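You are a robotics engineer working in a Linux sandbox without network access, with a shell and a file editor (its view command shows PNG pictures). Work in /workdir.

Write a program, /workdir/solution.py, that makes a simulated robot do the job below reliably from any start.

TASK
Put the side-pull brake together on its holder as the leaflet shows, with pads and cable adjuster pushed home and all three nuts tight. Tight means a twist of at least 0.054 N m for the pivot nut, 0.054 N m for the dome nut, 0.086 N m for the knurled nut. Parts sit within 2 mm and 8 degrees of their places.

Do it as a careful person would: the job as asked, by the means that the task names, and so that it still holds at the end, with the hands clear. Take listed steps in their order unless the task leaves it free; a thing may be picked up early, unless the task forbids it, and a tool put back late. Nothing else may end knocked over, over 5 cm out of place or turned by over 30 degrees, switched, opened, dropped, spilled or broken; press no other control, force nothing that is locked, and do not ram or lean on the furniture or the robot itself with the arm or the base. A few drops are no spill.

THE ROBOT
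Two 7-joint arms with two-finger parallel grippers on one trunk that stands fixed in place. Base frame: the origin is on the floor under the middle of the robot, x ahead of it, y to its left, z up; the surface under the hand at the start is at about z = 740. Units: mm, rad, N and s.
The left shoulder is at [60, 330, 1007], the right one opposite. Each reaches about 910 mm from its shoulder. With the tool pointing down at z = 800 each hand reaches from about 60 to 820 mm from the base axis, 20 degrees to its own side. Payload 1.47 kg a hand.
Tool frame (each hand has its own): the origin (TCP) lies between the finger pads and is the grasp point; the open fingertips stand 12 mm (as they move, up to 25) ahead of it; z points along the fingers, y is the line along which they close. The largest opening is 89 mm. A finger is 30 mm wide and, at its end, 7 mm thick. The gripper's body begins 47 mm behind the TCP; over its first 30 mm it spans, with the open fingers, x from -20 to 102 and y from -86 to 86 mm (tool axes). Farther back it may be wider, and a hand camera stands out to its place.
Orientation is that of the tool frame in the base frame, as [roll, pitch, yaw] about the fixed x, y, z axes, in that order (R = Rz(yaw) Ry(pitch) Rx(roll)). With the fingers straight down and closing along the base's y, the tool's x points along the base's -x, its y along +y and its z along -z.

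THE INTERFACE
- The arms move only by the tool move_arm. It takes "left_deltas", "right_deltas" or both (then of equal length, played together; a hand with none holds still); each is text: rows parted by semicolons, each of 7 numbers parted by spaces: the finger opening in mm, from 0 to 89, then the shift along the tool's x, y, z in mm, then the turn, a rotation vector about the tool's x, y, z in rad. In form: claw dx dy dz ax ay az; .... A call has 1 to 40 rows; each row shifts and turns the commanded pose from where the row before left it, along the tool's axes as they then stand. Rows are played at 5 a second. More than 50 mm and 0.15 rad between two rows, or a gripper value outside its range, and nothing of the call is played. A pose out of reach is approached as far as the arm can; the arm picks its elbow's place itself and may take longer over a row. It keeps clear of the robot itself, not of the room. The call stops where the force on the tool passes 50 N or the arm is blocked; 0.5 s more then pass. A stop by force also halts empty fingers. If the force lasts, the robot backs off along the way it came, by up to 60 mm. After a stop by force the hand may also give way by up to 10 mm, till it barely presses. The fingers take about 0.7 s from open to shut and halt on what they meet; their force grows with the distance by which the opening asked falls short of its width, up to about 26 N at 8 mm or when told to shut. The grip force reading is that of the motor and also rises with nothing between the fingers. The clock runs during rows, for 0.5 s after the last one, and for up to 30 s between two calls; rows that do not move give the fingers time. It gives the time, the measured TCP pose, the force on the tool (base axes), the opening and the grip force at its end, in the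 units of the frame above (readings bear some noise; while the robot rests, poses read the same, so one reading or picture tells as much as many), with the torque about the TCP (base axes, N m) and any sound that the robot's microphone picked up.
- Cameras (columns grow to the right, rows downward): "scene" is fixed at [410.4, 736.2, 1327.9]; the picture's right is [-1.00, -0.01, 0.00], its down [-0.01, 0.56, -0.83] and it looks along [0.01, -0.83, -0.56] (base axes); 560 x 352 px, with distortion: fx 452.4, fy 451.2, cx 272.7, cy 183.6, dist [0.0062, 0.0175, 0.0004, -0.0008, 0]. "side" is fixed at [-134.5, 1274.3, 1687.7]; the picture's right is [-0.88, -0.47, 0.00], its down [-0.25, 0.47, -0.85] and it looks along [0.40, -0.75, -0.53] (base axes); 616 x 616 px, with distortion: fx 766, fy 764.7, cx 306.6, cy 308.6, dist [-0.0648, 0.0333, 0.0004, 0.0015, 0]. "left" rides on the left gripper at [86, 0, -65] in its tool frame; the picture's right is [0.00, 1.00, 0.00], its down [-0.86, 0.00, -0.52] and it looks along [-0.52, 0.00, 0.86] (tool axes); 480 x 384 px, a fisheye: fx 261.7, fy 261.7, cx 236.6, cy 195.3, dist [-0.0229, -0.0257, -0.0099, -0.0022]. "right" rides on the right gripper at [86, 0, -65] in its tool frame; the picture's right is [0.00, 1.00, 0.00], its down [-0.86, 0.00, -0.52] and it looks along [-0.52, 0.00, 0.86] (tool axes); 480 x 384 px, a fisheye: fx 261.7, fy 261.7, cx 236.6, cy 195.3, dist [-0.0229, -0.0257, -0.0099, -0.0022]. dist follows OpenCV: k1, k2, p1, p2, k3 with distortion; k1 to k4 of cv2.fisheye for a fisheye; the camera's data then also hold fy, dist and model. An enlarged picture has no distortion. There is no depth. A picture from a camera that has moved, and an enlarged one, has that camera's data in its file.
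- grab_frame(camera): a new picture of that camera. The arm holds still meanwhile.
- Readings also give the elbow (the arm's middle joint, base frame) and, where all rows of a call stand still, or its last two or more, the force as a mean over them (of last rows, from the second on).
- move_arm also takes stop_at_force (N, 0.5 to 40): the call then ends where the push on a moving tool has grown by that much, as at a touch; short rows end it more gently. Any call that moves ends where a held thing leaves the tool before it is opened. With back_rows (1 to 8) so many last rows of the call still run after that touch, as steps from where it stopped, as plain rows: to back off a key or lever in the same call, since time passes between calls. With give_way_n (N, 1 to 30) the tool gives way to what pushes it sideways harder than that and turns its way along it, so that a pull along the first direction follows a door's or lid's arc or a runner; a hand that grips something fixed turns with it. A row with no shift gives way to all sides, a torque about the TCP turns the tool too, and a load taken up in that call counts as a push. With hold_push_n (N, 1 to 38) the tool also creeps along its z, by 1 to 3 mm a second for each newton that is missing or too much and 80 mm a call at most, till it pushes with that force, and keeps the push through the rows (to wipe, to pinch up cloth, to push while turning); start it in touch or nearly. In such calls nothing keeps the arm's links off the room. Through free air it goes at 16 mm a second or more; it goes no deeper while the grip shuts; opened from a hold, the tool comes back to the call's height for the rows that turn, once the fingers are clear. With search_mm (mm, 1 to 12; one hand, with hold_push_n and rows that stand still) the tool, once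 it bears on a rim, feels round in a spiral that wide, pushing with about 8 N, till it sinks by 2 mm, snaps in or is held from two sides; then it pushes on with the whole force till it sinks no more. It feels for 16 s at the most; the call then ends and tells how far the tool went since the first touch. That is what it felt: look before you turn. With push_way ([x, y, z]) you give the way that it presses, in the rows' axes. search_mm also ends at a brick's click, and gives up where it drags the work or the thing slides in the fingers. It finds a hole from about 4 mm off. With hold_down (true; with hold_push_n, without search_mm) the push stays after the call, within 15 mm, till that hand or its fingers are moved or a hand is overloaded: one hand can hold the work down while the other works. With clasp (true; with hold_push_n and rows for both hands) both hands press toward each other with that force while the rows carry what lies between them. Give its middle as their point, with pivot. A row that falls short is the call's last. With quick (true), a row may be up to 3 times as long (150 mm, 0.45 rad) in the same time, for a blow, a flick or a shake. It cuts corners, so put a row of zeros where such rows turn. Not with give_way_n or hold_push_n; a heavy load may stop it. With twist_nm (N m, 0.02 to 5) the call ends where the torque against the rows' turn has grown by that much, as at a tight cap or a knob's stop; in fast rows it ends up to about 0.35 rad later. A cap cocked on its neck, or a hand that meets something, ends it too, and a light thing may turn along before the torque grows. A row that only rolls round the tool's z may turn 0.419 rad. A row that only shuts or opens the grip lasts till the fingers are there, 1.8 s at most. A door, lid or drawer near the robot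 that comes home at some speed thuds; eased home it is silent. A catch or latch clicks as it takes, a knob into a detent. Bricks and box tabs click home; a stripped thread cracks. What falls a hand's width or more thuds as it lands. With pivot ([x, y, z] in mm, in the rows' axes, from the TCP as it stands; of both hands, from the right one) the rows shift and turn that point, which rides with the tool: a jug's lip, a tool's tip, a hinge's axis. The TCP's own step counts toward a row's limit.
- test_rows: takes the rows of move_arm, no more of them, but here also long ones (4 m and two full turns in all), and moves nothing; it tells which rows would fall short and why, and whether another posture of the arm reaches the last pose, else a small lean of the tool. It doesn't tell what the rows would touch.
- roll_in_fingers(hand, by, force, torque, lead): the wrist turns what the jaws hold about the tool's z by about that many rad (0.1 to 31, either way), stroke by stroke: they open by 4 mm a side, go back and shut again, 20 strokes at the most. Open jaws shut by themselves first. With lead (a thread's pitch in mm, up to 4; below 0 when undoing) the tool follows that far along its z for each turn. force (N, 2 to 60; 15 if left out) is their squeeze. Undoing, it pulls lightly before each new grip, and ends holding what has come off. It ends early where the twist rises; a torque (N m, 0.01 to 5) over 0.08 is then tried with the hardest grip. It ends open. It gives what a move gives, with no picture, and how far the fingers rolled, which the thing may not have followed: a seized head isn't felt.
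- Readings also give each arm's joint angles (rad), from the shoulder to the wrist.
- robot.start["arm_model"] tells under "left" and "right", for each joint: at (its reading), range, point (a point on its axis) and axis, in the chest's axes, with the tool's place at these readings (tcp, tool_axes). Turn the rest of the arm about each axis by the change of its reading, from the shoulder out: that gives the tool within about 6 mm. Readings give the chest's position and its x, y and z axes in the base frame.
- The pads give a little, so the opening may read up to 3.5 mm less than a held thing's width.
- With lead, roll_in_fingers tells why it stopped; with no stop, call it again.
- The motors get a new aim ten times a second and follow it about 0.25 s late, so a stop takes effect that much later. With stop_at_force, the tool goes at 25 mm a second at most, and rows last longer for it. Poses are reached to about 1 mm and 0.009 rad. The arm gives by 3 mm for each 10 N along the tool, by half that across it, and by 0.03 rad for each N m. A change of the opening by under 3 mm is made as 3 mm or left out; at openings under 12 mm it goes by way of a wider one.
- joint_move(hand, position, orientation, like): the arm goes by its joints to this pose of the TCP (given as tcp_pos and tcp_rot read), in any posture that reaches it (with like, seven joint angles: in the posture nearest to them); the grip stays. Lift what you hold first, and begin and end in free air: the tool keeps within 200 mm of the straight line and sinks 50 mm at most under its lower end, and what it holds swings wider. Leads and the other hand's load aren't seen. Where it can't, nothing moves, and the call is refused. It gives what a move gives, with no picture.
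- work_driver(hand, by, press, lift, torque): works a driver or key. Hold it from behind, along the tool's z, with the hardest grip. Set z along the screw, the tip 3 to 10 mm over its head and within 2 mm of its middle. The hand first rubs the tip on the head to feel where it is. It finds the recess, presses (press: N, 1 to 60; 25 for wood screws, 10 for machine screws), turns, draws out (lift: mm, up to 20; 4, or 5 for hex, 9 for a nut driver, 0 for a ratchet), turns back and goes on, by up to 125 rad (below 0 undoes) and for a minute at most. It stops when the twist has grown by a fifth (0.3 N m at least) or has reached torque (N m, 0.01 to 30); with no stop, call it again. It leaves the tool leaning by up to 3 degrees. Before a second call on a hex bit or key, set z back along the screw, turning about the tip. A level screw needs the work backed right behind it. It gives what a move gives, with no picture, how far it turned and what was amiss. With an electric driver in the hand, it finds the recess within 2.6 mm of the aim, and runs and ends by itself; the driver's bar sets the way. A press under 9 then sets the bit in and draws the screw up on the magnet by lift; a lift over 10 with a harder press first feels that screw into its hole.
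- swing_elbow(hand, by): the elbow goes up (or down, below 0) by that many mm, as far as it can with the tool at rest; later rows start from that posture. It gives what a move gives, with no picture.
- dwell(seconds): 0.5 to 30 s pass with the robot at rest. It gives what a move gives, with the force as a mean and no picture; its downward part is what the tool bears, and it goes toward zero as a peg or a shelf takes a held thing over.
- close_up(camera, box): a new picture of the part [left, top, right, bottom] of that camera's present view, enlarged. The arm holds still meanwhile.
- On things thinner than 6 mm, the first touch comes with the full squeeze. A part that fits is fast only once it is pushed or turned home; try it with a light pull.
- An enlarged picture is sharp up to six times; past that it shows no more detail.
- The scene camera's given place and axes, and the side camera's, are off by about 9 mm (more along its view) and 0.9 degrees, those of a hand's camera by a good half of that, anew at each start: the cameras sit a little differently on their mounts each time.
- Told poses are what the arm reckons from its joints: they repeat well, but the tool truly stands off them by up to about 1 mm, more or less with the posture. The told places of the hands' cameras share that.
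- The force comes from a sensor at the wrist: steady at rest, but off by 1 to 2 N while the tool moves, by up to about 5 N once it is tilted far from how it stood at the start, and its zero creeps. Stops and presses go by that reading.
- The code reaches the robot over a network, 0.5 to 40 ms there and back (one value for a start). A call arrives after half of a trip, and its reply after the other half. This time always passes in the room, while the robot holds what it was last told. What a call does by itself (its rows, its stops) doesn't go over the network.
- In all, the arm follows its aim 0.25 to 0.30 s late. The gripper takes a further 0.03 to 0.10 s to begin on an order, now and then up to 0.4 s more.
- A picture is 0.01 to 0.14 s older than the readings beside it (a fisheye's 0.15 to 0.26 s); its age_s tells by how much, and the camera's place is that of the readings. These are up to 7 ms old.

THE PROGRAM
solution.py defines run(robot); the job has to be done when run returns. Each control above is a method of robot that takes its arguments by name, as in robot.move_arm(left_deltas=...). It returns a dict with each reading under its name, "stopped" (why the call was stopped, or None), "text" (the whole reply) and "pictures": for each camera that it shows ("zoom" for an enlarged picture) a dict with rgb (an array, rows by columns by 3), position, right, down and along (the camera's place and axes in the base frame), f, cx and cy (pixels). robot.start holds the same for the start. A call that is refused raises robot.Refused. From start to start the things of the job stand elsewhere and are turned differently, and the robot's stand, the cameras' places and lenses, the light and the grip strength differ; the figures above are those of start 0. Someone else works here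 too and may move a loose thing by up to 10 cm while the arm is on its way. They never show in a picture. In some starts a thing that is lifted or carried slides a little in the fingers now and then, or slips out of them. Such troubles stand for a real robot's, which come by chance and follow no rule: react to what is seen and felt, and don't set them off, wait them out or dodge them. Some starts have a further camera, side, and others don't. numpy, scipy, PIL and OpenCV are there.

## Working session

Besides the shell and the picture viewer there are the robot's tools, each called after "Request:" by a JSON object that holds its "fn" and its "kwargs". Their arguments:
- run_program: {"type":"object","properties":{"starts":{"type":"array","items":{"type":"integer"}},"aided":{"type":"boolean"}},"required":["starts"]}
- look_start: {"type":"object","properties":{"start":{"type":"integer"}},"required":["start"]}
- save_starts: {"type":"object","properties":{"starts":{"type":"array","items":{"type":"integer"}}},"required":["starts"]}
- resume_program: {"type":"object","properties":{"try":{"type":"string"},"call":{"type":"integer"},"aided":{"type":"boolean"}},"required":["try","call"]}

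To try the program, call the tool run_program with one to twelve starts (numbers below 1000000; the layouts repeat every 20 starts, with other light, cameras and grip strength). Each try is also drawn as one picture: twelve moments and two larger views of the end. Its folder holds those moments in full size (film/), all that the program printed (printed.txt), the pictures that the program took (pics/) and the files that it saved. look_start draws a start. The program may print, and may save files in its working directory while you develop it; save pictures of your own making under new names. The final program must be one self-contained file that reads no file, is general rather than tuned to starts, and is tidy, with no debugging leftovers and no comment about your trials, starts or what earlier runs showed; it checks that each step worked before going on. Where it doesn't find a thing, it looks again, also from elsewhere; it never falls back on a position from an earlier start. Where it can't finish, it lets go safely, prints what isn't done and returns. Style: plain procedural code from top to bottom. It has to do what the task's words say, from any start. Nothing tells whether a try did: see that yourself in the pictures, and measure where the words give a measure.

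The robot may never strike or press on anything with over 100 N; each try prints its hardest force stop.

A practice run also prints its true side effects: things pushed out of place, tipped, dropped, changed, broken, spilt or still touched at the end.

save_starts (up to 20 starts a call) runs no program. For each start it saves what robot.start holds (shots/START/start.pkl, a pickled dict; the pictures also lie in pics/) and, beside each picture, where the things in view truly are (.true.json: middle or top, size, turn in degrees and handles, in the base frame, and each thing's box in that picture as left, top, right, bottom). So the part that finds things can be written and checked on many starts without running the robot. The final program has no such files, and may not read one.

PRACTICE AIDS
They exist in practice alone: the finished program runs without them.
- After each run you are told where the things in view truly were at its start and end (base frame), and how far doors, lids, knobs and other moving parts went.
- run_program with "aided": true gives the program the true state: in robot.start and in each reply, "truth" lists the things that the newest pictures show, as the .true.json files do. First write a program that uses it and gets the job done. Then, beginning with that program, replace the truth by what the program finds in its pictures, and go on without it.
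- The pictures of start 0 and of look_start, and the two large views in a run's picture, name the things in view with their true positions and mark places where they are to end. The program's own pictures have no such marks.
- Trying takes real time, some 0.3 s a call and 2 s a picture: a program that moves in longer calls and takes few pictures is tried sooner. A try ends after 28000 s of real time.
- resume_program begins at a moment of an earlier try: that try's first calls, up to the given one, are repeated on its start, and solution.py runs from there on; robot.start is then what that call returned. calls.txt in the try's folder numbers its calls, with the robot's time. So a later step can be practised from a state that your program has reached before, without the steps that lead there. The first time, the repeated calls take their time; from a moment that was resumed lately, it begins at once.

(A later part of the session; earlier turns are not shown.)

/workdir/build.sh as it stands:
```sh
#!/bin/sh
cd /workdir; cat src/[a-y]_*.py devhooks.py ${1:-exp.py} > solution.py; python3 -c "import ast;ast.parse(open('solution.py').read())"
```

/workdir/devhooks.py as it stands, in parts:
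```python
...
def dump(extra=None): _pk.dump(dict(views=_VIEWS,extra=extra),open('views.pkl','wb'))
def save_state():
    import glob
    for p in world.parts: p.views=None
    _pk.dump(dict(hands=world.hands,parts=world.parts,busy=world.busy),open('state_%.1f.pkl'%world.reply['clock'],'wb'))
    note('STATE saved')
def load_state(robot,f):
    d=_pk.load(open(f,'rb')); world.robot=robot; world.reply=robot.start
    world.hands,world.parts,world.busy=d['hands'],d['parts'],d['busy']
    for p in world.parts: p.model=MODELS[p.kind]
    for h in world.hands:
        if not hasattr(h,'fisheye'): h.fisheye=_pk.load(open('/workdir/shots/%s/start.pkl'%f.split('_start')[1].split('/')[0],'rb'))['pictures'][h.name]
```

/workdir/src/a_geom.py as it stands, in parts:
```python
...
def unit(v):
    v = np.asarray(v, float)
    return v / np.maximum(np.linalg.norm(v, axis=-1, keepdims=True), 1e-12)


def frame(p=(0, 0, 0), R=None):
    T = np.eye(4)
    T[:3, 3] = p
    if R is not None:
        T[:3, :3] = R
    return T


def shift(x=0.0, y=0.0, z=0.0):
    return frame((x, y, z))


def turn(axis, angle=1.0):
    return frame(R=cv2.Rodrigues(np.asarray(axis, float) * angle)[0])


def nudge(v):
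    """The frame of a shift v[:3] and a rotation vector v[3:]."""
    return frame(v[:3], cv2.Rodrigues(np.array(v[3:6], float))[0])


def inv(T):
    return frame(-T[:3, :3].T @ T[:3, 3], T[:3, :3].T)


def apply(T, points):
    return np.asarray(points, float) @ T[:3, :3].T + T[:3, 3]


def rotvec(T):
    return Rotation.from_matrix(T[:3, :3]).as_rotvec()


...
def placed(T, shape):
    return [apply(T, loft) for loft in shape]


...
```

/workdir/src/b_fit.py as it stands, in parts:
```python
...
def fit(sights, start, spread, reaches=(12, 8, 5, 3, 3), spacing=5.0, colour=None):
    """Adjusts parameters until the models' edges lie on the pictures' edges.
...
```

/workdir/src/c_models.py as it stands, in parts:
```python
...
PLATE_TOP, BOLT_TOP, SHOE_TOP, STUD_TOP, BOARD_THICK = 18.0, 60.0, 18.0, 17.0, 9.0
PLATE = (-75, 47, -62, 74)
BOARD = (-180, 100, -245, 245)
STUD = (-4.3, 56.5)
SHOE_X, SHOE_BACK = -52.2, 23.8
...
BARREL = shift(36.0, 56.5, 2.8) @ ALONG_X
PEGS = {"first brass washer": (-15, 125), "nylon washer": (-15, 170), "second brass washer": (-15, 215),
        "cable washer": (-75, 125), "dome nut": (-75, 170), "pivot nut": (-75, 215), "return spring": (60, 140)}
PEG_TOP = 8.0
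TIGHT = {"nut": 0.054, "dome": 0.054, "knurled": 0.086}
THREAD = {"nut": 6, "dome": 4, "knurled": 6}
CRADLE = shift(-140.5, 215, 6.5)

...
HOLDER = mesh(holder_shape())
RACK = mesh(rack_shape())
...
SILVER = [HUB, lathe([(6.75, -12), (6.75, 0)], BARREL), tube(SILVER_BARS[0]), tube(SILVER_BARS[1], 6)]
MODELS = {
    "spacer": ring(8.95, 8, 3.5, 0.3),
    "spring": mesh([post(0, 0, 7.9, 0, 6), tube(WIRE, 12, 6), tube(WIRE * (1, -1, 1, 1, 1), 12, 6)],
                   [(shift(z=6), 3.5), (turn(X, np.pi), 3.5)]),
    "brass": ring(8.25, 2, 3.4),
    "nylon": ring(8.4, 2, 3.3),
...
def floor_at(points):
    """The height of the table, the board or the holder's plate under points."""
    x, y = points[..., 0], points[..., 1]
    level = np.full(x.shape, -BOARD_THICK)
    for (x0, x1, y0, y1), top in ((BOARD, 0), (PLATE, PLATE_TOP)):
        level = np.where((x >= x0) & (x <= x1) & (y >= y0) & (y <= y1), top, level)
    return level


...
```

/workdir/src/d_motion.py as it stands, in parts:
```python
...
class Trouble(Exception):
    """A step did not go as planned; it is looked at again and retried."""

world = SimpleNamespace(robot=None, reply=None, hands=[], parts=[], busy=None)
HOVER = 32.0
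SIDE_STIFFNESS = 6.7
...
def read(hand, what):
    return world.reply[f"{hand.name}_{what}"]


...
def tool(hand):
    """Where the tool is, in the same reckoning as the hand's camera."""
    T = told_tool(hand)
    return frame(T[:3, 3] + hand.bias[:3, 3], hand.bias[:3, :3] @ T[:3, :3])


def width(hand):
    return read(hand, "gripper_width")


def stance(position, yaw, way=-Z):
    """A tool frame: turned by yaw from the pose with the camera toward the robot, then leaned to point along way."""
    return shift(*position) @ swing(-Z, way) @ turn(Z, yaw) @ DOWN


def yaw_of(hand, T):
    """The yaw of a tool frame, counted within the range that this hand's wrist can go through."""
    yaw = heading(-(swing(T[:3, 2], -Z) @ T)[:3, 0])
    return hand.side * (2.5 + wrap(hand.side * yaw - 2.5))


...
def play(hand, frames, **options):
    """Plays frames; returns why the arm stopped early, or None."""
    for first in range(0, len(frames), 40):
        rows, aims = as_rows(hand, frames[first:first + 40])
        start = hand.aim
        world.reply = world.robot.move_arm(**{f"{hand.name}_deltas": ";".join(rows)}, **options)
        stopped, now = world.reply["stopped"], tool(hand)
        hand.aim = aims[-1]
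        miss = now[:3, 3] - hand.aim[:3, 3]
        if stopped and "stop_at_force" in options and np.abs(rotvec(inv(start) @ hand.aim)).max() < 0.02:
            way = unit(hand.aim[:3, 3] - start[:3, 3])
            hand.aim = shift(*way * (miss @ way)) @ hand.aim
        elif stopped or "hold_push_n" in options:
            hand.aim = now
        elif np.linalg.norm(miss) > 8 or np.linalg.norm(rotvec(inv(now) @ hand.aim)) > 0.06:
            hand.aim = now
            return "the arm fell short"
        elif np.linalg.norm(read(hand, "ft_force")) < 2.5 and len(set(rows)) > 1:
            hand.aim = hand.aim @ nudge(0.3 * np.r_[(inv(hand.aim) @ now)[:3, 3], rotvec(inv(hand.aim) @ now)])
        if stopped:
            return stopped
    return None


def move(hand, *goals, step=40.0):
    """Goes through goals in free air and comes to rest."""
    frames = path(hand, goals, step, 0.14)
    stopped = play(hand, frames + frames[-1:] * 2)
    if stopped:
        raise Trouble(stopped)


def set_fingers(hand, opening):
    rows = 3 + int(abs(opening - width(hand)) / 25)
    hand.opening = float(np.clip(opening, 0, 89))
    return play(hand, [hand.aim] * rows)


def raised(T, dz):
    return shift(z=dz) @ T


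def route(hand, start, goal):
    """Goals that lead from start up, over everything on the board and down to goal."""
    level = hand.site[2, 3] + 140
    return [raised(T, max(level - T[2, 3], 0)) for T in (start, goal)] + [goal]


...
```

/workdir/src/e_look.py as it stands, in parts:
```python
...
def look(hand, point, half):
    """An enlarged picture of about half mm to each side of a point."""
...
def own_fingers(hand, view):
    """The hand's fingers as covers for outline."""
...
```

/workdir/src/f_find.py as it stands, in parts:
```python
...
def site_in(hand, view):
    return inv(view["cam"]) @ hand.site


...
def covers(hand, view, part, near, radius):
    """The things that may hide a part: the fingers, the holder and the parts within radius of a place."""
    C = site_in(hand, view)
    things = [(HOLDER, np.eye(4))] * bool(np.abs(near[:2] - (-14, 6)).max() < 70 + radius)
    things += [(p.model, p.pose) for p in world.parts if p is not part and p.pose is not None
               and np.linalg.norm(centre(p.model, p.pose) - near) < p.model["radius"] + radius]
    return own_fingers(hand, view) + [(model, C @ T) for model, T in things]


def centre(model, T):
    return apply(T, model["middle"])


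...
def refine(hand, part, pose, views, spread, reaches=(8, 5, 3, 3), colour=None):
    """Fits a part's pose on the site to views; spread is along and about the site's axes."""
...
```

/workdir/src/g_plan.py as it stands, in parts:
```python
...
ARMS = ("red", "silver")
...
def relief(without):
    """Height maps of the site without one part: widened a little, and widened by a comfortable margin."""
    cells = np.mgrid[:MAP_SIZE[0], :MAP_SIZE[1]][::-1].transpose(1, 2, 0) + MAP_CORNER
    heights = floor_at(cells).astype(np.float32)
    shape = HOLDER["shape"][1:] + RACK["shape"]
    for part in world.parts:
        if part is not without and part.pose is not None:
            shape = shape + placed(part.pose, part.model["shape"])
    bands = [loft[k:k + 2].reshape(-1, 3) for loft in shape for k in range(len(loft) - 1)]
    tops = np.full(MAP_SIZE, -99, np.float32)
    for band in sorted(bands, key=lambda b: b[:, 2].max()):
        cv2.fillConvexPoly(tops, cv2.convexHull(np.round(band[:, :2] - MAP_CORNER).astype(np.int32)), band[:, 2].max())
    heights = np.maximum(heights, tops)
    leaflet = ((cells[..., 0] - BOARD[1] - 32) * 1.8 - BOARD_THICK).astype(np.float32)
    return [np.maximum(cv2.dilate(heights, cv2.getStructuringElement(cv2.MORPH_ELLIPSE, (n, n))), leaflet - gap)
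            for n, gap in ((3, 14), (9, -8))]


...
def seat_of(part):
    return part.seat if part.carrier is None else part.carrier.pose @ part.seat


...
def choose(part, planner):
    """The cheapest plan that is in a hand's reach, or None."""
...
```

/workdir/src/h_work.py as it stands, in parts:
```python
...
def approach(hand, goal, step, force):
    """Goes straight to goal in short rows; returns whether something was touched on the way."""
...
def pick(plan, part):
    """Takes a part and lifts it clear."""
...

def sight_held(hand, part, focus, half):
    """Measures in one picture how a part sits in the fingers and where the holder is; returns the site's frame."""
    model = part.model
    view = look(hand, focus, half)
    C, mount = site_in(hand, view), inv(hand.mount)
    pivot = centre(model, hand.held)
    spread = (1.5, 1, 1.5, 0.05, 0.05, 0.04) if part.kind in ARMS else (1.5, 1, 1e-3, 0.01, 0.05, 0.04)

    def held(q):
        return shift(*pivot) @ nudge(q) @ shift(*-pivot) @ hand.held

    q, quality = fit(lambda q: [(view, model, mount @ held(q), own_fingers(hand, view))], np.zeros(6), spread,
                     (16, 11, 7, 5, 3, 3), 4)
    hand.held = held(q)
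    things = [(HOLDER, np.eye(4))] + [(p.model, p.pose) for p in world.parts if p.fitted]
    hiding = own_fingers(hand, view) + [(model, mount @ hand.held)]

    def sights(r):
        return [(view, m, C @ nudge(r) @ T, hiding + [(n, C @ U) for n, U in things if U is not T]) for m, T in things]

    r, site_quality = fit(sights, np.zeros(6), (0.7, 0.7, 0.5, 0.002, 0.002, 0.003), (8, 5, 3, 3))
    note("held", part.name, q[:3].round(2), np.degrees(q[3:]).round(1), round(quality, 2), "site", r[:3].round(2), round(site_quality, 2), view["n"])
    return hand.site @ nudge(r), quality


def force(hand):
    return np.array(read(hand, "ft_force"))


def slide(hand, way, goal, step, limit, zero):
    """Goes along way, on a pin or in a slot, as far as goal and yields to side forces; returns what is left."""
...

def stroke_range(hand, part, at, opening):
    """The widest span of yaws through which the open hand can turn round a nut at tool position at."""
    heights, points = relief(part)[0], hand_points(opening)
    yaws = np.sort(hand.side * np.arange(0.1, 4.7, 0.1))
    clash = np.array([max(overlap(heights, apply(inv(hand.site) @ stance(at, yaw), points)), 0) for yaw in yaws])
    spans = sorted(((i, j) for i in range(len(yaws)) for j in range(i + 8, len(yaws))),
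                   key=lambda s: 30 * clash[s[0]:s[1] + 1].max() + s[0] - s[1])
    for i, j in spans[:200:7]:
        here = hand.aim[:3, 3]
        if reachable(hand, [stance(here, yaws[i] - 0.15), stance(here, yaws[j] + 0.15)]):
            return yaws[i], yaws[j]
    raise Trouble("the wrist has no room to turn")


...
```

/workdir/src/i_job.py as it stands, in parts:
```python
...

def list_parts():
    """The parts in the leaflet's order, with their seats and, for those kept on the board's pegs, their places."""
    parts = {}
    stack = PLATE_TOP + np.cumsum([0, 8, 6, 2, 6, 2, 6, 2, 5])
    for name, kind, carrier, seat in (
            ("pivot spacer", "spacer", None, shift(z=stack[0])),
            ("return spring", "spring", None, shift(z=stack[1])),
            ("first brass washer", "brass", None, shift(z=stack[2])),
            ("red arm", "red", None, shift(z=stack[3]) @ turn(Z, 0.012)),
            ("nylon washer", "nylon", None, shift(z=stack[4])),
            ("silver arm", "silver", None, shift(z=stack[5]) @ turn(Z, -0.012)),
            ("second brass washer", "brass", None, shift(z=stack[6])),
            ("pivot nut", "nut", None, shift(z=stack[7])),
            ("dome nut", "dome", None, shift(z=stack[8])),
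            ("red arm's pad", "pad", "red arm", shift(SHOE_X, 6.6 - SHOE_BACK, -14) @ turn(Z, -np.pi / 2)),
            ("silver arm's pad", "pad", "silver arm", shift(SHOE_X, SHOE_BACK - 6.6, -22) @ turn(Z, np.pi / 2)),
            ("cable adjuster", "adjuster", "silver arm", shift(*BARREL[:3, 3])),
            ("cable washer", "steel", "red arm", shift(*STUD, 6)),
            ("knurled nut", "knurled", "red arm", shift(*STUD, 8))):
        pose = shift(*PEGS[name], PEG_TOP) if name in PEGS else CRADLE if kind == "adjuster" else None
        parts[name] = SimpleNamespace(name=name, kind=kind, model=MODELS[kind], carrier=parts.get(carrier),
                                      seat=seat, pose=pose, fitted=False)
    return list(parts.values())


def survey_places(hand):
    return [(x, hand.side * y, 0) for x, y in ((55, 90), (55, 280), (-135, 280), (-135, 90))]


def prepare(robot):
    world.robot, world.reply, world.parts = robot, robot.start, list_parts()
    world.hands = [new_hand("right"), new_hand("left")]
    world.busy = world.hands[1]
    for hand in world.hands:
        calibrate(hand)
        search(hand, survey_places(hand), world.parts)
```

```bash
cd /workdir
python3 - <<'E'
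import re
def sub(f,a,b,n=1):
    s=open(f).read(); assert a in s,(f,a); open(f,'w').write(s.replace(a,b))
sub('src/c_models.py','''    x, y = points[..., 0], points[..., 1]
    level = np.full(x.shape, -BOARD_THICK)
    for (x0, x1, y0, y1), top in ((BOARD, 0), (PLATE, PLATE_TOP)):
''','''    level = np.full(points.shape[:-1], -BOARD_THICK)
    for T, (x0, x1, y0, y1), top in ((np.eye(4), BOARD, 0), (world.holder.pose, PLATE, PLATE_TOP)):
        x, y = np.moveaxis((points[..., :2] - T[:2, 3]) @ T[:2, :2], -1, 0)
''')
sub('src/c_models.py','''THREAD = {"nut": 6, "dome": 4, "knurled": 6}\n''','')
sub('src/d_motion.py','hands=[], parts=[], busy=None','hands=[], holder=None, parts=[], busy=None')
sub('src/d_motion.py','''def stance(''','''def force(hand):
    return np.array(read(hand, "ft_force"))


def stance(''')
sub('src/f_find.py','''    things = [(HOLDER, np.eye(4))] * bool(np.abs(near[:2] - (-14, 6)).max() < 70 + radius)
    things += [(p.model, p.pose) for p in world.parts if p is not part and p.pose is not None
               and np.linalg.norm(centre(p.model, p.pose) - near) < p.model["radius"] + radius]
    return own_fingers(hand, view) + [(model, C @ T) for model, T in things]
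''','''    return own_fingers(hand, view) + [
        (p.model, C @ p.pose) for p in [world.holder] + world.parts if p is not part and p.pose is not None
        and np.linalg.norm(centre(p.model, p.pose) - near) < p.model["radius"] + radius]
''')
sub('src/c_models.py','''MODELS = {
''','''MODELS = {
    "holder": HOLDER,
''')
sub('src/g_plan.py','''HOLDER["shape"][1:] + RACK["shape"]''','''placed(world.holder.pose, HOLDER["shape"][1:]) + RACK["shape"]''')
sub('src/g_plan.py','''part.seat if part.carrier is None else part.carrier.pose @ part.seat''','''part.carrier.pose @ part.seat''')
s=open('src/i_job.py').read()
old=s[s.index('def list_parts'):s.index('def survey_places')]
new='''def list_parts():
    """The parts in the leaflet's order: what carries each, its seat there, and how far it travels onto it."""
    parts = {"holder": world.holder}
    stack = PLATE_TOP + np.cumsum([0, 8, 6, 2, 6, 2, 6, 2, 5])
    for name, kind, carrier, seat, travel in (
            ("pivot spacer", "spacer", "holder", shift(z=stack[0]), BOLT_TOP - stack[0]),
            ("return spring", "spring", "holder", shift(z=stack[1]), BOLT_TOP - stack[1]),
            ("first brass washer", "brass", "holder", shift(z=stack[2]), BOLT_TOP - stack[2]),
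            ("red arm", "red", "holder", shift(z=stack[3]) @ turn(Z, 0.012), BOLT_TOP - stack[3]),
            ("nylon washer", "nylon", "holder", shift(z=stack[4]), BOLT_TOP - stack[4]),
            ("silver arm", "silver", "holder", shift(z=stack[5]) @ turn(Z, -0.012), BOLT_TOP - stack[5]),
            ("second brass washer", "brass", "holder", shift(z=stack[6]), BOLT_TOP - stack[6]),
            ("pivot nut", "nut", "holder", shift(z=stack[7]), BOLT_TOP - stack[7]),
            ("dome nut", "dome", "holder", shift(z=stack[8]), BOLT_TOP - stack[8]),
            ("red arm's pad", "pad", "red arm", shift(SHOE_X, 6.6 - SHOE_BACK, -14) @ turn(Z, -np.pi / 2), 32),
            ("silver arm's pad", "pad", "silver arm", shift(SHOE_X, SHOE_BACK - 6.6, -22) @ turn(Z, np.pi / 2), 32),
            ("cable adjuster", "adjuster", "silver arm", shift(*BARREL[:3, 3]), 17.8),
            ("cable washer", "steel", "red arm", shift(*STUD, 6), STUD_TOP - 6),
            ("knurled nut", "knurled", "red arm", shift(*STUD, 8), STUD_TOP - 8)):
        pose = shift(*PEGS[name], PEG_TOP) if name in PEGS else CRADLE if kind == "adjuster" else None
        parts[name] = SimpleNamespace(name=name, kind=kind, model=MODELS[kind], carrier=parts[carrier], seat=seat,
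                                      travel=travel, pose=pose, fitted=False)
    return list(parts.values())[1:]


'''
s=s.replace(old,new).replace('''    world.robot, world.reply, world.parts = robot, robot.start, list_parts()
''','''    world.robot, world.reply = robot, robot.start
    world.holder = SimpleNamespace(name="holder", kind="holder", model=HOLDER, carrier=None, pose=np.eye(4), fitted=True)
    world.parts = list_parts()
''')
open('src/i_job.py','w').write(s)
s=open('devhooks.py').read()
s=s.replace("busy=world.busy)","busy=world.busy,holder=world.holder)")
s+='''    world.holder=d.get('holder') or SimpleNamespace(name="holder", kind="holder", model=HOLDER, carrier=None, pose=np.eye(4), fitted=True)
    world.holder.model=HOLDER
    if 'holder' not in d:
        new=list_parts()
        for p,q in zip(world.parts,new): q.pose,q.fitted=p.pose,p.fitted
        world.parts=new
import glob,time as _time
_T0=_time.time()
def note(*w): print('%.0f'%world.reply['clock'],*w,file=_LOG,flush=True)
def snd(): return [l for l in world.reply['text'].split('\\n') if not l.startswith(('left','right','clock','chest'))]
def real(): note('REAL',round(_time.time()-_T0),'cpu',round(_time.process_time()))
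'''
open('devhooks.py','w').write(s)
s=open('src/h_work.py').read()
head=s[:s.index('def sight_held')]
tail='''def carry_along(thing, pose):
    """Notes a new pose for a thing and for all that is fitted to it."""
    for part in world.parts:
        if part.fitted and part.carrier is thing:
            carry_along(part, pose @ inv(thing.pose) @ part.pose)
    thing.pose = pose


def sight_held(hand, part, view):
    """Measures how a part sits in the fingers; returns how well it was seen."""
    pivot = centre(part.model, hand.held)
    spread = (1.5, 1, 1.5, 0.05, 0.05, 0.04) if part.kind in ARMS else (1.5, 1, 1e-3, 0.01, 0.05, 0.04)

    def held(q):
        return shift(*pivot) @ nudge(q) @ shift(*-pivot) @ hand.held

    q, quality = fit(lambda q: [(view, part.model, inv(hand.mount) @ held(q), own_fingers(hand, view))], np.zeros(6),
                     spread, (16, 11, 7, 5, 3, 3), 4)
    note("held", part.name, q[:3].round(2), np.degrees(q[3:]).round(1), round(quality, 2), view["n"])
    hand.held = held(q)
    return quality


def sight_holder(hand, view, hiding=()):
    """Measures where the holder stands and how the arms are swung; returns the site's frame as the view has it."""
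    things = [world.holder] + [p for p in world.parts if p.fitted]
    arms = [p for p in things if p.kind in ARMS]
    C, hiding = site_in(hand, view), own_fingers(hand, view) + list(hiding)

    def swung(p, r):
        """The change of a thing's pose, in the holder's frame."""
        for k, arm in enumerate(arms):
            if p is arm or p.carrier is arm:
                return shift(*r[6 + 3 * k:8 + 3 * k]) @ turn(Z, r[8 + 3 * k])
        return np.eye(4)

    def sights(r):
        H = world.holder.pose
        frames = [C @ H @ nudge(r) @ swung(p, r) @ inv(H) @ p.pose for p in things]
        return [(view, p.model, T, hiding + [(o.model, U) for o, U in zip(things, frames) if o is not p])
                for p, T in zip(things, frames)]

    spread = np.r_[2, 2, 0.4, 0.002, 0.002, 0.01, [0.2, 0.2, 0.015] * len(arms)]
    r, quality = fit(sights, 0 * spread, spread, (18, 12, 8, 5, 3, 3))
    note("holder", r[:3].round(2), np.degrees(r[5]).round(2), r[6:].round(3), round(quality, 2))
    if quality < 0.3:
        raise Trouble("the holder is not where it was")
    H = world.holder.pose
    for arm in arms:
        carry_along(arm, H @ swung(arm, r) @ inv(H) @ arm.pose)
    carry_along(world.holder, H @ shift(*r[:2]) @ turn(Z, r[5]))
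    return hand.site @ H @ nudge(r) @ inv(world.holder.pose)


def slide(hand, way, goal, step, limit, zero):
    """Goes along way, on a pin or in a slot, as far as goal and yields to side forces; returns what is left."""
    left = np.inf
    for _ in range(4):
        touched = approach(hand, shift(*way * (way @ (goal - hand.aim)[:3, 3])) @ hand.aim, step, limit)
        push = force(hand) - zero
        aside = push - way * (way @ push)
        before, left = left, way @ (goal - tool(hand))[:3, 3]
        note("slide", touched, round(left, 2), push.round(1))
        if np.linalg.norm(aside) > 1.5:
            hand.aim = shift(*aside / SIDE_STIFFNESS + 0.2 * unit(aside)) @ hand.aim
        if not touched or left < 0.6 or (np.linalg.norm(aside) < 1.5 and left > before - 0.3):
            break
    return left


def guide_in(plan, part):
    """Brings a held part to the mouth of its seat and a little way in.

    Returns the way in, the tool's frame once the part is seated, and the force reading in free air.
    """
    hand, back = plan.hand, X if part.kind == "adjuster" else Z
    rest, site = inv(part.carrier.pose) @ plan.goal, hand.site
    outside = part.travel - back @ (rest - part.seat)[:3, 3]

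    def tool_at(out):
        return site @ part.carrier.pose @ shift(*back * (outside + out)) @ rest @ inv(hand.held)

    move(hand, *route(hand, hand.aim, raised(tool_at(7), 2)))
    for _ in range(3):
        mouth = (tool_at(0) @ hand.held)[:3, 3]
        view = look(hand, mouth + Z * (6 if part.kind == "pad" else -6), 70 if part.kind in ARMS else 45)
        sight_held(hand, part, view)
        site = sight_holder(hand, view, [(part.model, inv(hand.mount) @ hand.held)])
        way = -(site @ part.carrier.pose)[:3, :3] @ back
        move(hand, tool_at(3.5))
        zero = force(hand)
        note("above", (inv(tool_at(0)) @ tool(hand))[:3, 3].round(2))
        depth = 3 - slide(hand, way, tool_at(-3), 0.8, 4, zero)
        note("entry", (inv(tool_at(0)) @ tool(hand))[:3, 3].round(2), force(hand))
        if depth > (0.2 if part.kind == "dome" else 1.6):
            return way, tool_at(-outside), zero
        hand.held = inv(tool(hand)) @ shift(*-way * depth) @ tool(hand) @ hand.held
        move(hand, shift(*-way * 3) @ hand.aim)
    raise Trouble(f"the {part.name} does not go in")


def press(hand, way, newtons, zero):
    """Pushes along way with a force while evening out side forces, and eases off; returns the force reached."""
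    trail = [hand.aim]
    for _ in range(14):
        push = force(hand) - zero
        along = -way @ push
        if along >= newtons:
            break
        deeper = min((newtons + 1.5 - along) / (SIDE_STIFFNESS - 4.2 * abs(way[2])), 4 if along > 2 else 2)
        play(hand, [shift(*way * deeper + 0.7 * (push + along * way) / SIDE_STIFFNESS) @ hand.aim] * 2)
        note("  press", (force(hand) - zero).round(1), (inv(hand.site) @ tool(hand))[:3, 3].round(1), snd())
        trail.append(hand.aim)
    play(hand, trail[-1:] * 3 + trail[::-1] + trail[:1])
    return along


def holds_fast(hand, way, zero):
    """Tries the gripped part with a light pull against way, and gives it back."""
    start = hand.aim
    for out in np.arange(1, 7.0):
        play(hand, [shift(*-way * out) @ start] * 2)
        pull = way @ (force(hand) - zero)
        note("  pull", out, (force(hand) - zero).round(1), (inv(hand.site) @ tool(hand))[:3, 3].round(1))
        if pull > 3:
            break
    play(hand, [start] * 3)
    return pull > 3


def let_go(hand, gap, rise):
    set_fingers(hand, gap + 6)
    hand.held = None
    move(hand, hand.aim @ shift(z=-rise), step=10)


def check_seat(hand, part, goal):
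    view = look(hand, apply(hand.site, centre(part.model, goal)), part.model["radius"] + 20)
    spread = (0.5, 0.5, 2, 0.02, 0.02, 0.03)
    pose, quality = refine(hand, part, goal, [view], spread, (12, 8, 5, 3, 3))
    note("seat", part.name, round(quality, 2), (inv(goal) @ pose)[:3, 3].round(2), np.degrees(rotvec(inv(goal) @ pose)).round(1), view["n"])
    return pose


'''
rest=s[s.index('def stroke_range'):]
open('src/h_work.py','w').write(head+tail+rest)
E
cat > exp.py <<'E'
def plan_for(part):
    plan=choose(part,fitting_plans)
    note('PLAN',part.name,plan.hand.name,round(plan.cost,1),plan.opening,plan.grip[:3,3].round(1),'yaws',round(yaw_of(plan.hand,part.pose@plan.grip),2),round(yaw_of(plan.hand,plan.goal@plan.grip),2),plan.goal[2,3].round(1))
    return plan
def pad_home(hand,part,seated,zero,N):
    let_go(hand,13,14); set_fingers(hand,0)
    approach(hand,raised(seated,5),1,3)
    note('top',(inv(seated)@tool(hand))[:3,3].round(1))
    press(hand,-Z,N,zero)
    move(hand,raised(seated,14)); set_fingers(hand,19); approach(hand,raised(seated,1),2,4); set_fingers(hand,0)
    note('fast',holds_fast(hand,-Z,zero),width(hand))
    let_go(hand,13,45)
    part.pose=seat_of(part); part.fitted=True
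    check_seat(hand,part,part.pose)
def run(robot):
    try:
        load_state(robot,glob.glob('/workdir/runs/019_start2/state_73*.pkl')[0])
        hand=world.hands[1]; P=world.parts; hand.aim=tool(hand)
        play(hand,[hand.aim]*3); seated=hand.aim; zero=np.array([0,0,0.2])
        pad_home(hand,P[9],seated,zero,32)
        real()
        part=P[10]; plan=plan_for(part); pick(plan,part); hand=plan.hand
        way,seated,zero=guide_in(plan,part)
        slide(hand,way,shift(*-way*3)@seated,2,8,zero); slide(hand,way,shift(*way)@seated,0.8,4,zero)
        pad_home(hand,part,hand.aim,zero,20)
        save_state(); real()
        part=P[11]; plan=plan_for(part); pick(plan,part); hand=plan.hand
        way,seated,zero=guide_in(plan,part)
        look(hand,(seated@hand.held)[:3,3],30)
        slide(hand,way,shift(*way*2)@seated,0.8,3,zero)
        save_state()
        look(hand,(seated@hand.held)[:3,3],30)
        for N in (5,9,13):
            note('pressed',press(hand,way,N,zero))
            f=holds_fast(hand,way,zero); note('fast',f)
            if f: break
        look(hand,(seated@hand.held)[:3,3],30); real()
    finally: dump()
E
./build.sh
```

```text
(no output)
```

Request:
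{"fn": "resume_program", "kwargs": {"try": "019_start2", "call": 527}}

```text
start 2: the program crashed; ended at 811 s after 16 calls; force stops 0; side effects: brk pad1 is still touched; picture: runs/022_start2/film.png
truly, at the start (base frame, mm): pivot spacer middle [634.0, 170.0, 753.0], turned 36.0 degrees; return spring middle [585.0, 170.0, 760.0], turned -90.0 degrees; brass washer middle [520.0, 245.0, 758.0], turned -90.0 degrees; red brake arm middle [590.0, -148.0, 759.0], turned -24.0 degrees; nylon washer middle [520.0, 200.0, 758.0], turned -90.0 degrees; silver brake arm middle [414.0, -212.0, 751.0], turned 6.0 degrees; brass washer middle [520.0, 155.0, 758.0], turned -90.0 degrees; brake pad middle [344.0, 96.0, 761.0], turned -37.0 degrees; brake pad middle [516.0, 124.0, 770.0], turned -23.0 degrees; cable adjuster middle [392.0, 245.0, 755.0], turned -90.0 degrees; cable washer middle [460.0, 155.0, 758.0], turned -90.0 degrees; pivot nut middle [460.0, 245.0, 759.0], turned -90.0 degrees; dome nut middle [460.0, 200.0, 762.0], turned -90.0 degrees; knurled nut middle [430.0, 9.0, 753.0], turned 36.0 degrees; brake holder middle [521.0, 36.0, 779.0], turned -90.0 degrees; brake board middle [495.0, 30.0, 758.0], turned -90.0 degrees
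truly, at the end (base frame, mm): pivot spacer middle [536.0, 29.0, 771.0], turned 75.0 degrees; return spring middle [526.0, 29.0, 778.0], turned -89.0 degrees; red brake arm middle [510.0, 41.0, 784.0], turned -89.0 degrees; nylon washer middle [536.0, 29.0, 789.0], turned -179.0 degrees; silver brake arm middle [524.0, 55.0, 784.0], turned -90.0 degrees; brass washer middle [536.0, 29.0, 797.0], turned -58.0 degrees; brake pad middle [344.0, 96.0, 761.0], turned -37.0 degrees; brake pad middle [485.0, 10.0, 789.0], turned -89.0 degrees; cable adjuster middle [393.0, 245.0, 756.0], turned -90.0 degrees; cable washer middle [460.0, 155.0, 758.0], turned -90.0 degrees; dome nut middle [536.0, 29.0, 810.0], turned -176.0 degrees; knurled nut middle [430.0, 9.0, 753.0], turned 36.0 degrees; brake holder middle [522.0, 35.0, 779.0], turned -90.0 degrees; brake board middle [495.0, 30.0, 758.0], turned -90.0 degrees; brake leaflet middle [802.0, 26.0, 873.0], turned -94.0 degrees
Traceback (most recent call last):
  File "solution.py", line 1554, in run
    pad_home(hand,P[9],seated,zero,32)
    ~~~~~~~~^^^^^^^^^^^^^^^^^^^^^^^^^^
  File "solution.py", line 1544, in pad_home
    move(hand,raised(seated,14)); set_fingers(hand,19); approach(hand,raised(seated,1),2,4); set_fingers(hand,0)
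    ~~~~^^^^^^^^^^^^^^^^^^^^^^^^
  File "solution.py", line 587, in move
    raise Trouble(stopped)
<run_path>.Trouble: the arm fell short
```

```bash
cd /workdir && cat runs/022_start2/log.txt | cut -c1-200
```

```text
799 top [ 0.1  0.6 -6.1]
800   press [-0.4  0.1  3. ] [-51.8 -19.1  83.8] []
801   press [-1.6  1.   9.8] [-51.5 -19.6  83.1] []
802   press [-4.4  2.3 16. ] [-51.4 -19.6  82.9] []
802   press [-6.3  3.8 23.1] [-51.2 -19.7  82.7] []
804   press [-9.3  4.6 30.8] [-51.1 -19.7  82.5] []
804   press [-7.1  4.1 31.7] [-51.2 -19.7  82.5] []
805   press [-6.8  4.4 31.3] [-51.1 -19.7  82.5] []
806   press [-5.6  3.  32.2] [-51.2 -19.7  82.4] []
```

```bash
cd /workdir && python3 - <<'E'
def sub(f,a,b,n=1):
    s=open(f).read(); assert a in s,(f,a); open(f,'w').write(s.replace(a,b))
sub('src/d_motion.py','''        elif np.linalg.norm(miss) > 8 or np.linalg.norm(rotvec(inv(now) @ hand.aim)) > 0.06:
            hand.aim = now
            return "the arm fell short"
        elif np.linalg.norm(read(hand, "ft_force")) < 2.5 and len(set(rows)) > 1:
''','''        elif np.linalg.norm(miss) + 130 * np.linalg.norm(rotvec(inv(now) @ hand.aim)) > 9 + load:
            hand.aim = now
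            return "the arm fell short"
        elif load < 2.5 and len(set(rows)) > 1:
''')
sub('src/d_motion.py','''        miss = now[:3, 3] - hand.aim[:3, 3]
''','''        miss, load = now[:3, 3] - hand.aim[:3, 3], np.linalg.norm(force(hand))
''')
E
./build.sh
```

```text
(no output)
```

Request:
{"fn": "resume_program", "kwargs": {"try": "019_start2", "call": 527}}

```text
start 2: the program ran to its end; ended at 975 s after 151 calls; force stops 0; side effects: brk adjuster is still touched; picture: runs/023_start2/film.png
truly, at the start (base frame, mm): pivot spacer middle [634.0, 170.0, 753.0], turned 36.0 degrees; return spring middle [585.0, 170.0, 760.0], turned -90.0 degrees; brass washer middle [520.0, 245.0, 758.0], turned -90.0 degrees; red brake arm middle [590.0, -148.0, 759.0], turned -24.0 degrees; nylon washer middle [520.0, 200.0, 758.0], turned -90.0 degrees; silver brake arm middle [414.0, -212.0, 751.0], turned 6.0 degrees; brass washer middle [520.0, 155.0, 758.0], turned -90.0 degrees; brake pad middle [344.0, 96.0, 761.0], turned -37.0 degrees; brake pad middle [516.0, 124.0, 770.0], turned -23.0 degrees; cable adjuster middle [392.0, 245.0, 755.0], turned -90.0 degrees; cable washer middle [460.0, 155.0, 758.0], turned -90.0 degrees; pivot nut middle [460.0, 245.0, 759.0], turned -90.0 degrees; dome nut middle [460.0, 200.0, 762.0], turned -90.0 degrees; knurled nut middle [430.0, 9.0, 753.0], turned 36.0 degrees; brake holder middle [521.0, 36.0, 779.0], turned -90.0 degrees; brake board middle [495.0, 30.0, 758.0], turned -90.0 degrees
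truly, at the end (base frame, mm): pivot spacer middle [533.0, 29.0, 771.0], turned 77.0 degrees; return spring middle [523.0, 29.0, 778.0], turned -88.0 degrees; red brake arm middle [507.0, 41.0, 784.0], turned -88.0 degrees; silver brake arm middle [521.0, 56.0, 784.0], turned -90.0 degrees; brass washer middle [533.0, 29.0, 797.0], turned -59.0 degrees; brake pad middle [481.0, 46.0, 790.0], turned 89.0 degrees; brake pad middle [482.0, 10.0, 790.0], turned -88.0 degrees; cable adjuster middle [568.0, 85.0, 794.0], turned -90.0 degrees; cable washer middle [459.0, 155.0, 758.0], turned -90.0 degrees; dome nut middle [533.0, 30.0, 810.0], turned -174.0 degrees; knurled nut middle [429.0, 9.0, 753.0], turned 36.0 degrees; brake holder middle [518.0, 35.0, 779.0], turned -89.0 degrees; brake board middle [494.0, 30.0, 758.0], turned -90.0 degrees; brake leaflet middle [802.0, 26.0, 873.0], turned -94.0 degrees
```

```bash
cd /workdir && cat runs/023_start2/log.txt | cut -c1-200
```

```text
799 top [ 0.   1.  -6.1]
800   press [-0.4  0.3  2.9] [-51.7 -18.7  83.8] []
801   press [-1.8  1.6  9.7] [-51.3 -19.2  83.1] []
802   press [-4.7  2.6 16.4] [-51.2 -19.2  82.9] []
802   press [-6.4  4.  23.5] [-51.2 -19.2  82.6] []
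804   press [-7.7  5.4 30.3] [-51.1 -19.1  82.6] []
804   press [-6.8  4.3 31.4] [-51.2 -19.1  82.6] []
805   press [-6.6  4.3 31.3] [-51.1 -19.2  82.6] []
806   press [-6.   4.2 32.6] [-51.1 -19.2  82.5] []
817   pull 1.0 [-0.3 -0.1 -0.3] [-52.  -19.6  80. ]
818   pull 2.0 [ 0.1 -0.1 -0.4] [-52.2 -19.3  80.8]
819   pull 3.0 [ 0.2  0.  -0.4] [-52.1 -19.3  82. ]
820   pull 4.0 [ 0.1 -0.1 -0.3] [-52.1 -19.4  83. ]
821   pull 5.0 [-0.1  0.  -0.4] [-52.  -19.5  84. ]
822   pull 6.0 [-0.2  0.2 -0.5] [-52.1 -19.3  85. ]
823 fast False 12.3
827 seat red arm's pad 0.57 [ 0.33 -0.04  0.59] [-0.4  1.8  0.4] 0
827 REAL 256 cpu 1
827 PLAN silver arm's pad left 0.8 21 [ 0.   0.  58.6] yaws 0.92 3.13 20.0
831 hover silver arm's pad 0.77 [-0.3 -0.3 -0. ] 1
837 reached False [ 0.04  0.14 -0.17] [-0.3, 0.0, -0.1]
839 closed 12.3 13 27.6 [-0.1, 0.1, -0.1]
846 held silver arm's pad [-0.02 -0.14  0.  ] [-0.2 -0.3  0.5] 0.7 2
846 holder [ 1.19 -1.17 -0.14] 0.22 [ 0.16  0.04  0.01  0.03 -0.05  0.01] 0.59
848 above [ 0.62 -0.44 -3.04]
851 slide False -0.36 [0.1 0.  0.4]
851 entry [ 0.09 -0.02  3.36] [0.  0.1 0.2]
855 slide False 0.04 [-0.1  0.2  0.4]
858 slide False 0.74 [-0.5  0.3  1.5]
865 top [ 0.4 -0.2 -6.4]
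866   press [-0.3  0.9  4.1] [-50.4  15.7  84.1] []
867   press [-1.3  1.9 10.3] [-49.9  15.7  83.6] []
868   press [-3.9  3.8 17.9] [-49.5  15.7  83.5] []
869   press [-4.   4.1 19.9] [-49.5  15.7  83.4] []
870   press [-4.5  3.3 21.6] [-49.7  15.7  83.3] []
880   pull 1.0 [-0.2  0.3  0.2] [-51.1  15.4  79.6]
882   pull 2.0 [ 0.   0.1 -0.2] [-51.2  15.3  81.4]
882   pull 3.0 [ 0.   0.2 -0.2] [-51.2  15.6  82.3]
883   pull 4.0 [ 0.2  0.  -0.3] [-51.1  15.4  82.3]
884   pull 5.0 [ 0.4  0.3 -0.2] [-51.3  15.6  84.5]
885   pull 6.0 [0.3 0.  0.3] [-51.3  16.   85.4]
886 fast False 12.3
890 seat silver arm's pad 0.77 [-0.74  0.09 -0.13] [ 0.3 -0.2  0. ] 3
890 STATE saved
890 REAL 470 cpu 2
890 PLAN cable adjuster left 5.6 21 [17.2  0.  22.1] yaws 3.14 3.14 44.8
894 hover cable adjuster 0.8 [-0.1 -0.9  0. ] 4
901 reached False [ 0.77  0.02 -0.27] [0.0, 0.3, -0.1]
902 closed 12.7 13 28.4 [-0.1, 0.0, -0.1]
908 held cable adjuster [ 0.5  -0.15  0.  ] [ 0.  -0.1  0. ] 0.72 5
908 holder [-0.77  0.52 -0.08] -0.03 [ 0.01 -0.03 -0.   -0.    0.03  0.01] 0.68
910 above [ 3.24 -0.06 -0.57]
913 slide False 0.04 [ 0.   0.1 -0.4]
913 entry [-2.96 -0.18 -0.58] [-0.2  0.2 -0.3]
919 slide False 0.94 [2.4 0.5 0.5]
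919 STATE saved
920   press [3.1 0.2 0.2] [52.6 56.4 67.7] []
921   press [4.7 0.6 0.3] [52.1 56.4 68.4] []
922   press [4.4 0.5 0.1] [52.  56.4 68.3] []
923   press [ 5.3 -0.7  0.3] [51.9 56.5 68.4] []
925 pressed 5.2984980436522635
926   pull 1.0 [ 1.  -0.1  0. ] [52.7 56.2 67. ]
927   pull 2.0 [ 0.  -0.1 -0.3] [54.1 55.7 67.4]
928   pull 3.0 [ 0.2  0.1 -0.1] [55.4 55.7 67.3]
929   pull 4.0 [ 0.1 -0.4 -0.1] [56.3 56.3 67.2]
930   pull 5.0 [ 0.1  0.1 -0.1] [57.3 56.3 67.2]
931   pull 6.0 [-0.2  0.2 -0.1] [58.2 56.  68. ]
932 fast False
933   press [ 3.  -0.5  0.2] [52.2 56.4 68.7] []
934   press [3.6 0.1 0.1] [52.  56.5 68.8] []
935   press [ 5.9 -0.2  0.2] [51.6 56.6 69.5] []
936   press [ 7.9 -0.5 -0.1] [51.3 56.7 69.7] []
937   press [ 7.6 -0.3 -0.2] [51.2 56.7 69.7] []
938   press [ 8.1 -0.5 -0.8] [51.1 56.8 69.8] []
939   press [ 7.8 -0.4 -0.4] [51.  56.8 69.8] []
940   press [ 9.8 -0.7 -1.2] [50.7 57.  70.1] []
943 pressed 9.798235517307884
944   pull 1.0 [ 0.   0.4 -0.3] [52.9 56.1 67.4]
945   pull 2.0 [-0.2  0.3 -0.4] [54.  55.8 67.2]
946   pull 3.0 [-0.4  0.3 -0.1] [54.8 55.8 67.1]
947   pull 4.0 [-0.5 -0.7 -0.5] [56.3 56.5 67.4]
948   pull 5.0 [-0.3  0.2 -0.4] [57.2 56.6 67.1]
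949   pull 6.0 [ 0.  -0.1 -0.3] [58.1 56.4 68.2]
950 fast False
951   press [2.8 0.2 0.4] [51.4 56.6 68.2] []
952   press [5.3 0.1 0.6] [51.  56.5 69.1] []
953   press [ 7.3 -0.2  0.1] [50.5 56.8 70. ] []
954   press [ 7.6 -0.5  0.2] [50.3 56.9 70.1] []
955   press [9.1 0.2 0.7] [50.  57.1 70.5] []
956   press [9.6 0.3 0.7] [50.  57.  70.3] []
957   press [11.6 -0.2  0.1] [49.5 57.  70.8] []
958   press [11.6 -0.2  0.2] [49.3 57.1 70.9] []
959   press [11.5 -0.1  0.1] [49.2 57.2 70.9] []
960   press [11.4  0.1  0.1] [48.4 57.9 70.9] []
960   press [11.4  0.2 -0.1] [48.3 58.  70.7] []
962   press [11.6  0.6  0. ] [48.1 58.  70.6] []
962   press [11.6  0.5 -0.2] [47.3 58.3 70.6] []
963   press [11.5  0.7 -0.1] [47.2 58.3 70.5] []
968 pressed 11.60103780195924
969   pull 1.0 [-0.2  0.4  0. ] [53.2 56.2 67.2]
970   pull 2.0 [-0.1  0.4 -0.2] [54.5 56.1 67.5]
971   pull 3.0 [-0.2  0.3 -0.1] [55.3 55.8 67.4]
972   pull 4.0 [ 0.   0.2 -0.3] [56.5 55.9 67.1]
973   pull 5.0 [-0.1  0.2 -0.3] [56.5 55.8 67.2]
974   pull 6.0 [-0.2  0.  -0.3] [58.2 56.4 67.4]
975 fast False
975 REAL 895 cpu 3
```

```bash
cd /workdir; for r in runs/01[3-9]* runs/02*; do echo $r $(stat -c %y $r/solution.py | cut -c12-19) $(stat -c %y $r/log.txt | cut -c12-19) $(stat -c %y $r/film.png | cut -c12-19); done; python3 -c "
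import json
t=json.load(open('shots/2/pics/000_scene.true.json'))
print({k:v for k,v in t.items() if k!='things'})
for x in t['things']:
    if 'pad' in x['name'] or 'adj' in x['name'] or 'holder' in x['name']: print(x)
"; ls pics | head -50
```

```text
runs/013_start2 22:04:42 22:11:34 00:00:00
runs/014_start2 22:15:36 22:21:05 00:00:00
runs/015_start2 22:22:28 22:29:31 00:00:00
runs/016_start2 22:31:11 22:54:19 00:00:00
runs/017_start2 22:56:17 23:12:54 00:00:00
runs/018_start2 23:17:04 23:34:03 00:00:00
runs/019_start2 23:37:57 00:00:15 00:00:00
runs/020_start2 00:04:10 00:22:16 00:00:00
runs/021_start2 00:25:08 00:30:27 00:00:00
runs/022_start2 00:35:31 00:37:29 00:00:00
runs/023_start2 00:41:06 00:56:02 00:00:00
{'time_s': 0.0}
{'name': 'brake pad', 'centre': [344.0, 96.0, 761.0], 'size': [13.0, 12.0, 42.0], 'yaw': -37.0, 'tilt': 0, 'foot_top_z': [740.0, 782.0], 'box': [305, 220, 315, 240]}
{'name': 'brake pad', 'centre': [516.0, 124.0, 770.0], 'size': [13.0, 12.0, 42.0], 'yaw': -23.0, 'tilt': 0, 'foot_top_z': [749.0, 791.0], 'box': [211, 238, 222, 259]}
{'name': 'cable adjuster', 'centre': [392.0, 245.0, 755.0], 'size': [13.0, 13.0, 31.0], 'yaw': -90.0, 'tilt': 90, 'foot_top_z': [749.0, 762.0], 'box': [286, 301, 306, 311]}
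{'name': 'brake holder', 'centre': [521.0, 36.0, 779.0], 'size': [136.0, 122.0, 60.0], 'yaw': -90.0, 'tilt': 0, 'foot_top_z': [749.0, 809.0], 'box': [179, 186, 248, 250]}
a.png
b.png
leaf.png
```

```bash
cd /workdir && for r in runs/009* runs/01[0-2]*; do echo $r $(stat -c %y $r/solution.py | cut -c12-19) $(stat -c %y $r/views.pkl | cut -c12-19) $(tail -1 $r/calls.txt); done; nproc; uptime; ps aux --sort=-%cpu | head -5 | cut -c1-200; ls -la --time-style=full-iso runs/023_start2 runs/023_start2/pics | cut -c30-100
```

```text
runs/009_start5 21:31:51 21:33:33 85 88.0 s close_up
runs/009_start7 21:31:51 21:33:44 90 95.0 s close_up
runs/010_start0 21:39:26 21:42:24 129 144.6 s move_arm
runs/010_start11 21:39:24 21:42:03 116 129.1 s move_arm
runs/010_start3 21:39:21 21:42:13 129 144.2 s move_arm
runs/011_start0 21:43:50 21:46:12 47 54.4 s move_arm
runs/012_start2 21:57:31 22:01:03 138 167.3 s move_arm
2
 00:59:26 up  4:13,  0 users,  load average: 0.02, 0.01, 0.00
USER       PID %CPU %MEM    VSZ   RSS TTY      STAT START   TIME COMMAND
root         1  0.3  0.3  65264 13016 ?        S<Ll Dec24   0:49 /process_api --firecracker-init --addr 0.0.0.0:2024 --max-ws-buffer-size 32768 --block-local-connections --log-vsock-port 5002 --contro
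root      3677  0.1  0.0      0     0 ?        I    00:56   0:00 [kdamond.0]
root      3412  0.0  0.0      0     0 ?        I    00:22   0:00 [kworker/1:1-events]


4096 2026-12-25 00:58:21.403980215 +0000 .
4096 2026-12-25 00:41:06.744026681 +0000 ..
4104 1970-01-01 00:00:00.000000000 +0000 calls.txt
4096 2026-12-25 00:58:21.387980216 +0000 film
9725 1970-01-01 00:00:00.000000000 +0000 film.png
4955 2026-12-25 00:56:02.571986450 +0000 log.txt
4096 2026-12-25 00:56:02.545293309 +0000 pics
   0 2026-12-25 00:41:07.247007009 +0000 printed.txt
4544 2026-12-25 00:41:06.747577786 +0000 solution.py
8367 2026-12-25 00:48:58.409768941 +0000 state_889.8.pkl
8403 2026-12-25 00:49:53.072003044 +0000 state_918.8.pkl
6190 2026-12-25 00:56:02.575986450 +0000 views.pkl



96 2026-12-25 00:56:02.545293309 +0000 .
96 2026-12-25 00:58:21.403980215 +0000 ..
93 1970-01-01 00:00:00.000000000 +0000 588_zoom.json
01 1970-01-01 00:00:00.000000000 +0000 588_zoom.png
91 1970-01-01 00:00:00.000000000 +0000 618_zoom.json
58 1970-01-01 00:00:00.000000000 +0000 618_zoom.png
95 1970-01-01 00:00:00.000000000 +0000 623_zoom.json
64 1970-01-01 00:00:00.000000000 +0000 623_zoom.png
96 1970-01-01 00:00:00.000000000 +0000 634_zoom.json
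70 1970-01-01 00:00:00.000000000 +0000 634_zoom.png
93 1970-01-01 00:00:00.000000000 +0000 668_zoom.json
62 1970-01-01 00:00:00.000000000 +0000 668_zoom.png
93 1970-01-01 00:00:00.000000000 +0000 673_zoom.json
68 1970-01-01 00:00:00.000000000 +0000 673_zoom.png
95 1970-01-01 00:00:00.000000000 +0000 683_zoom.json
40 1970-01-01 00:00:00.000000000 +0000 683_zoom.png
94 1970-01-01 00:00:00.000000000 +0000 687_zoom.json
59 1970-01-01 00:00:00.000000000 +0000 687_zoom.png
96 1970-01-01 00:00:00.000000000 +0000 690_zoom.json
98 1970-01-01 00:00:00.000000000 +0000 690_zoom.png
95 1970-01-01 00:00:00.000000000 +0000 743_zoom.json
92 1970-01-01 00:00:00.000000000 +0000 743_zoom.png
```

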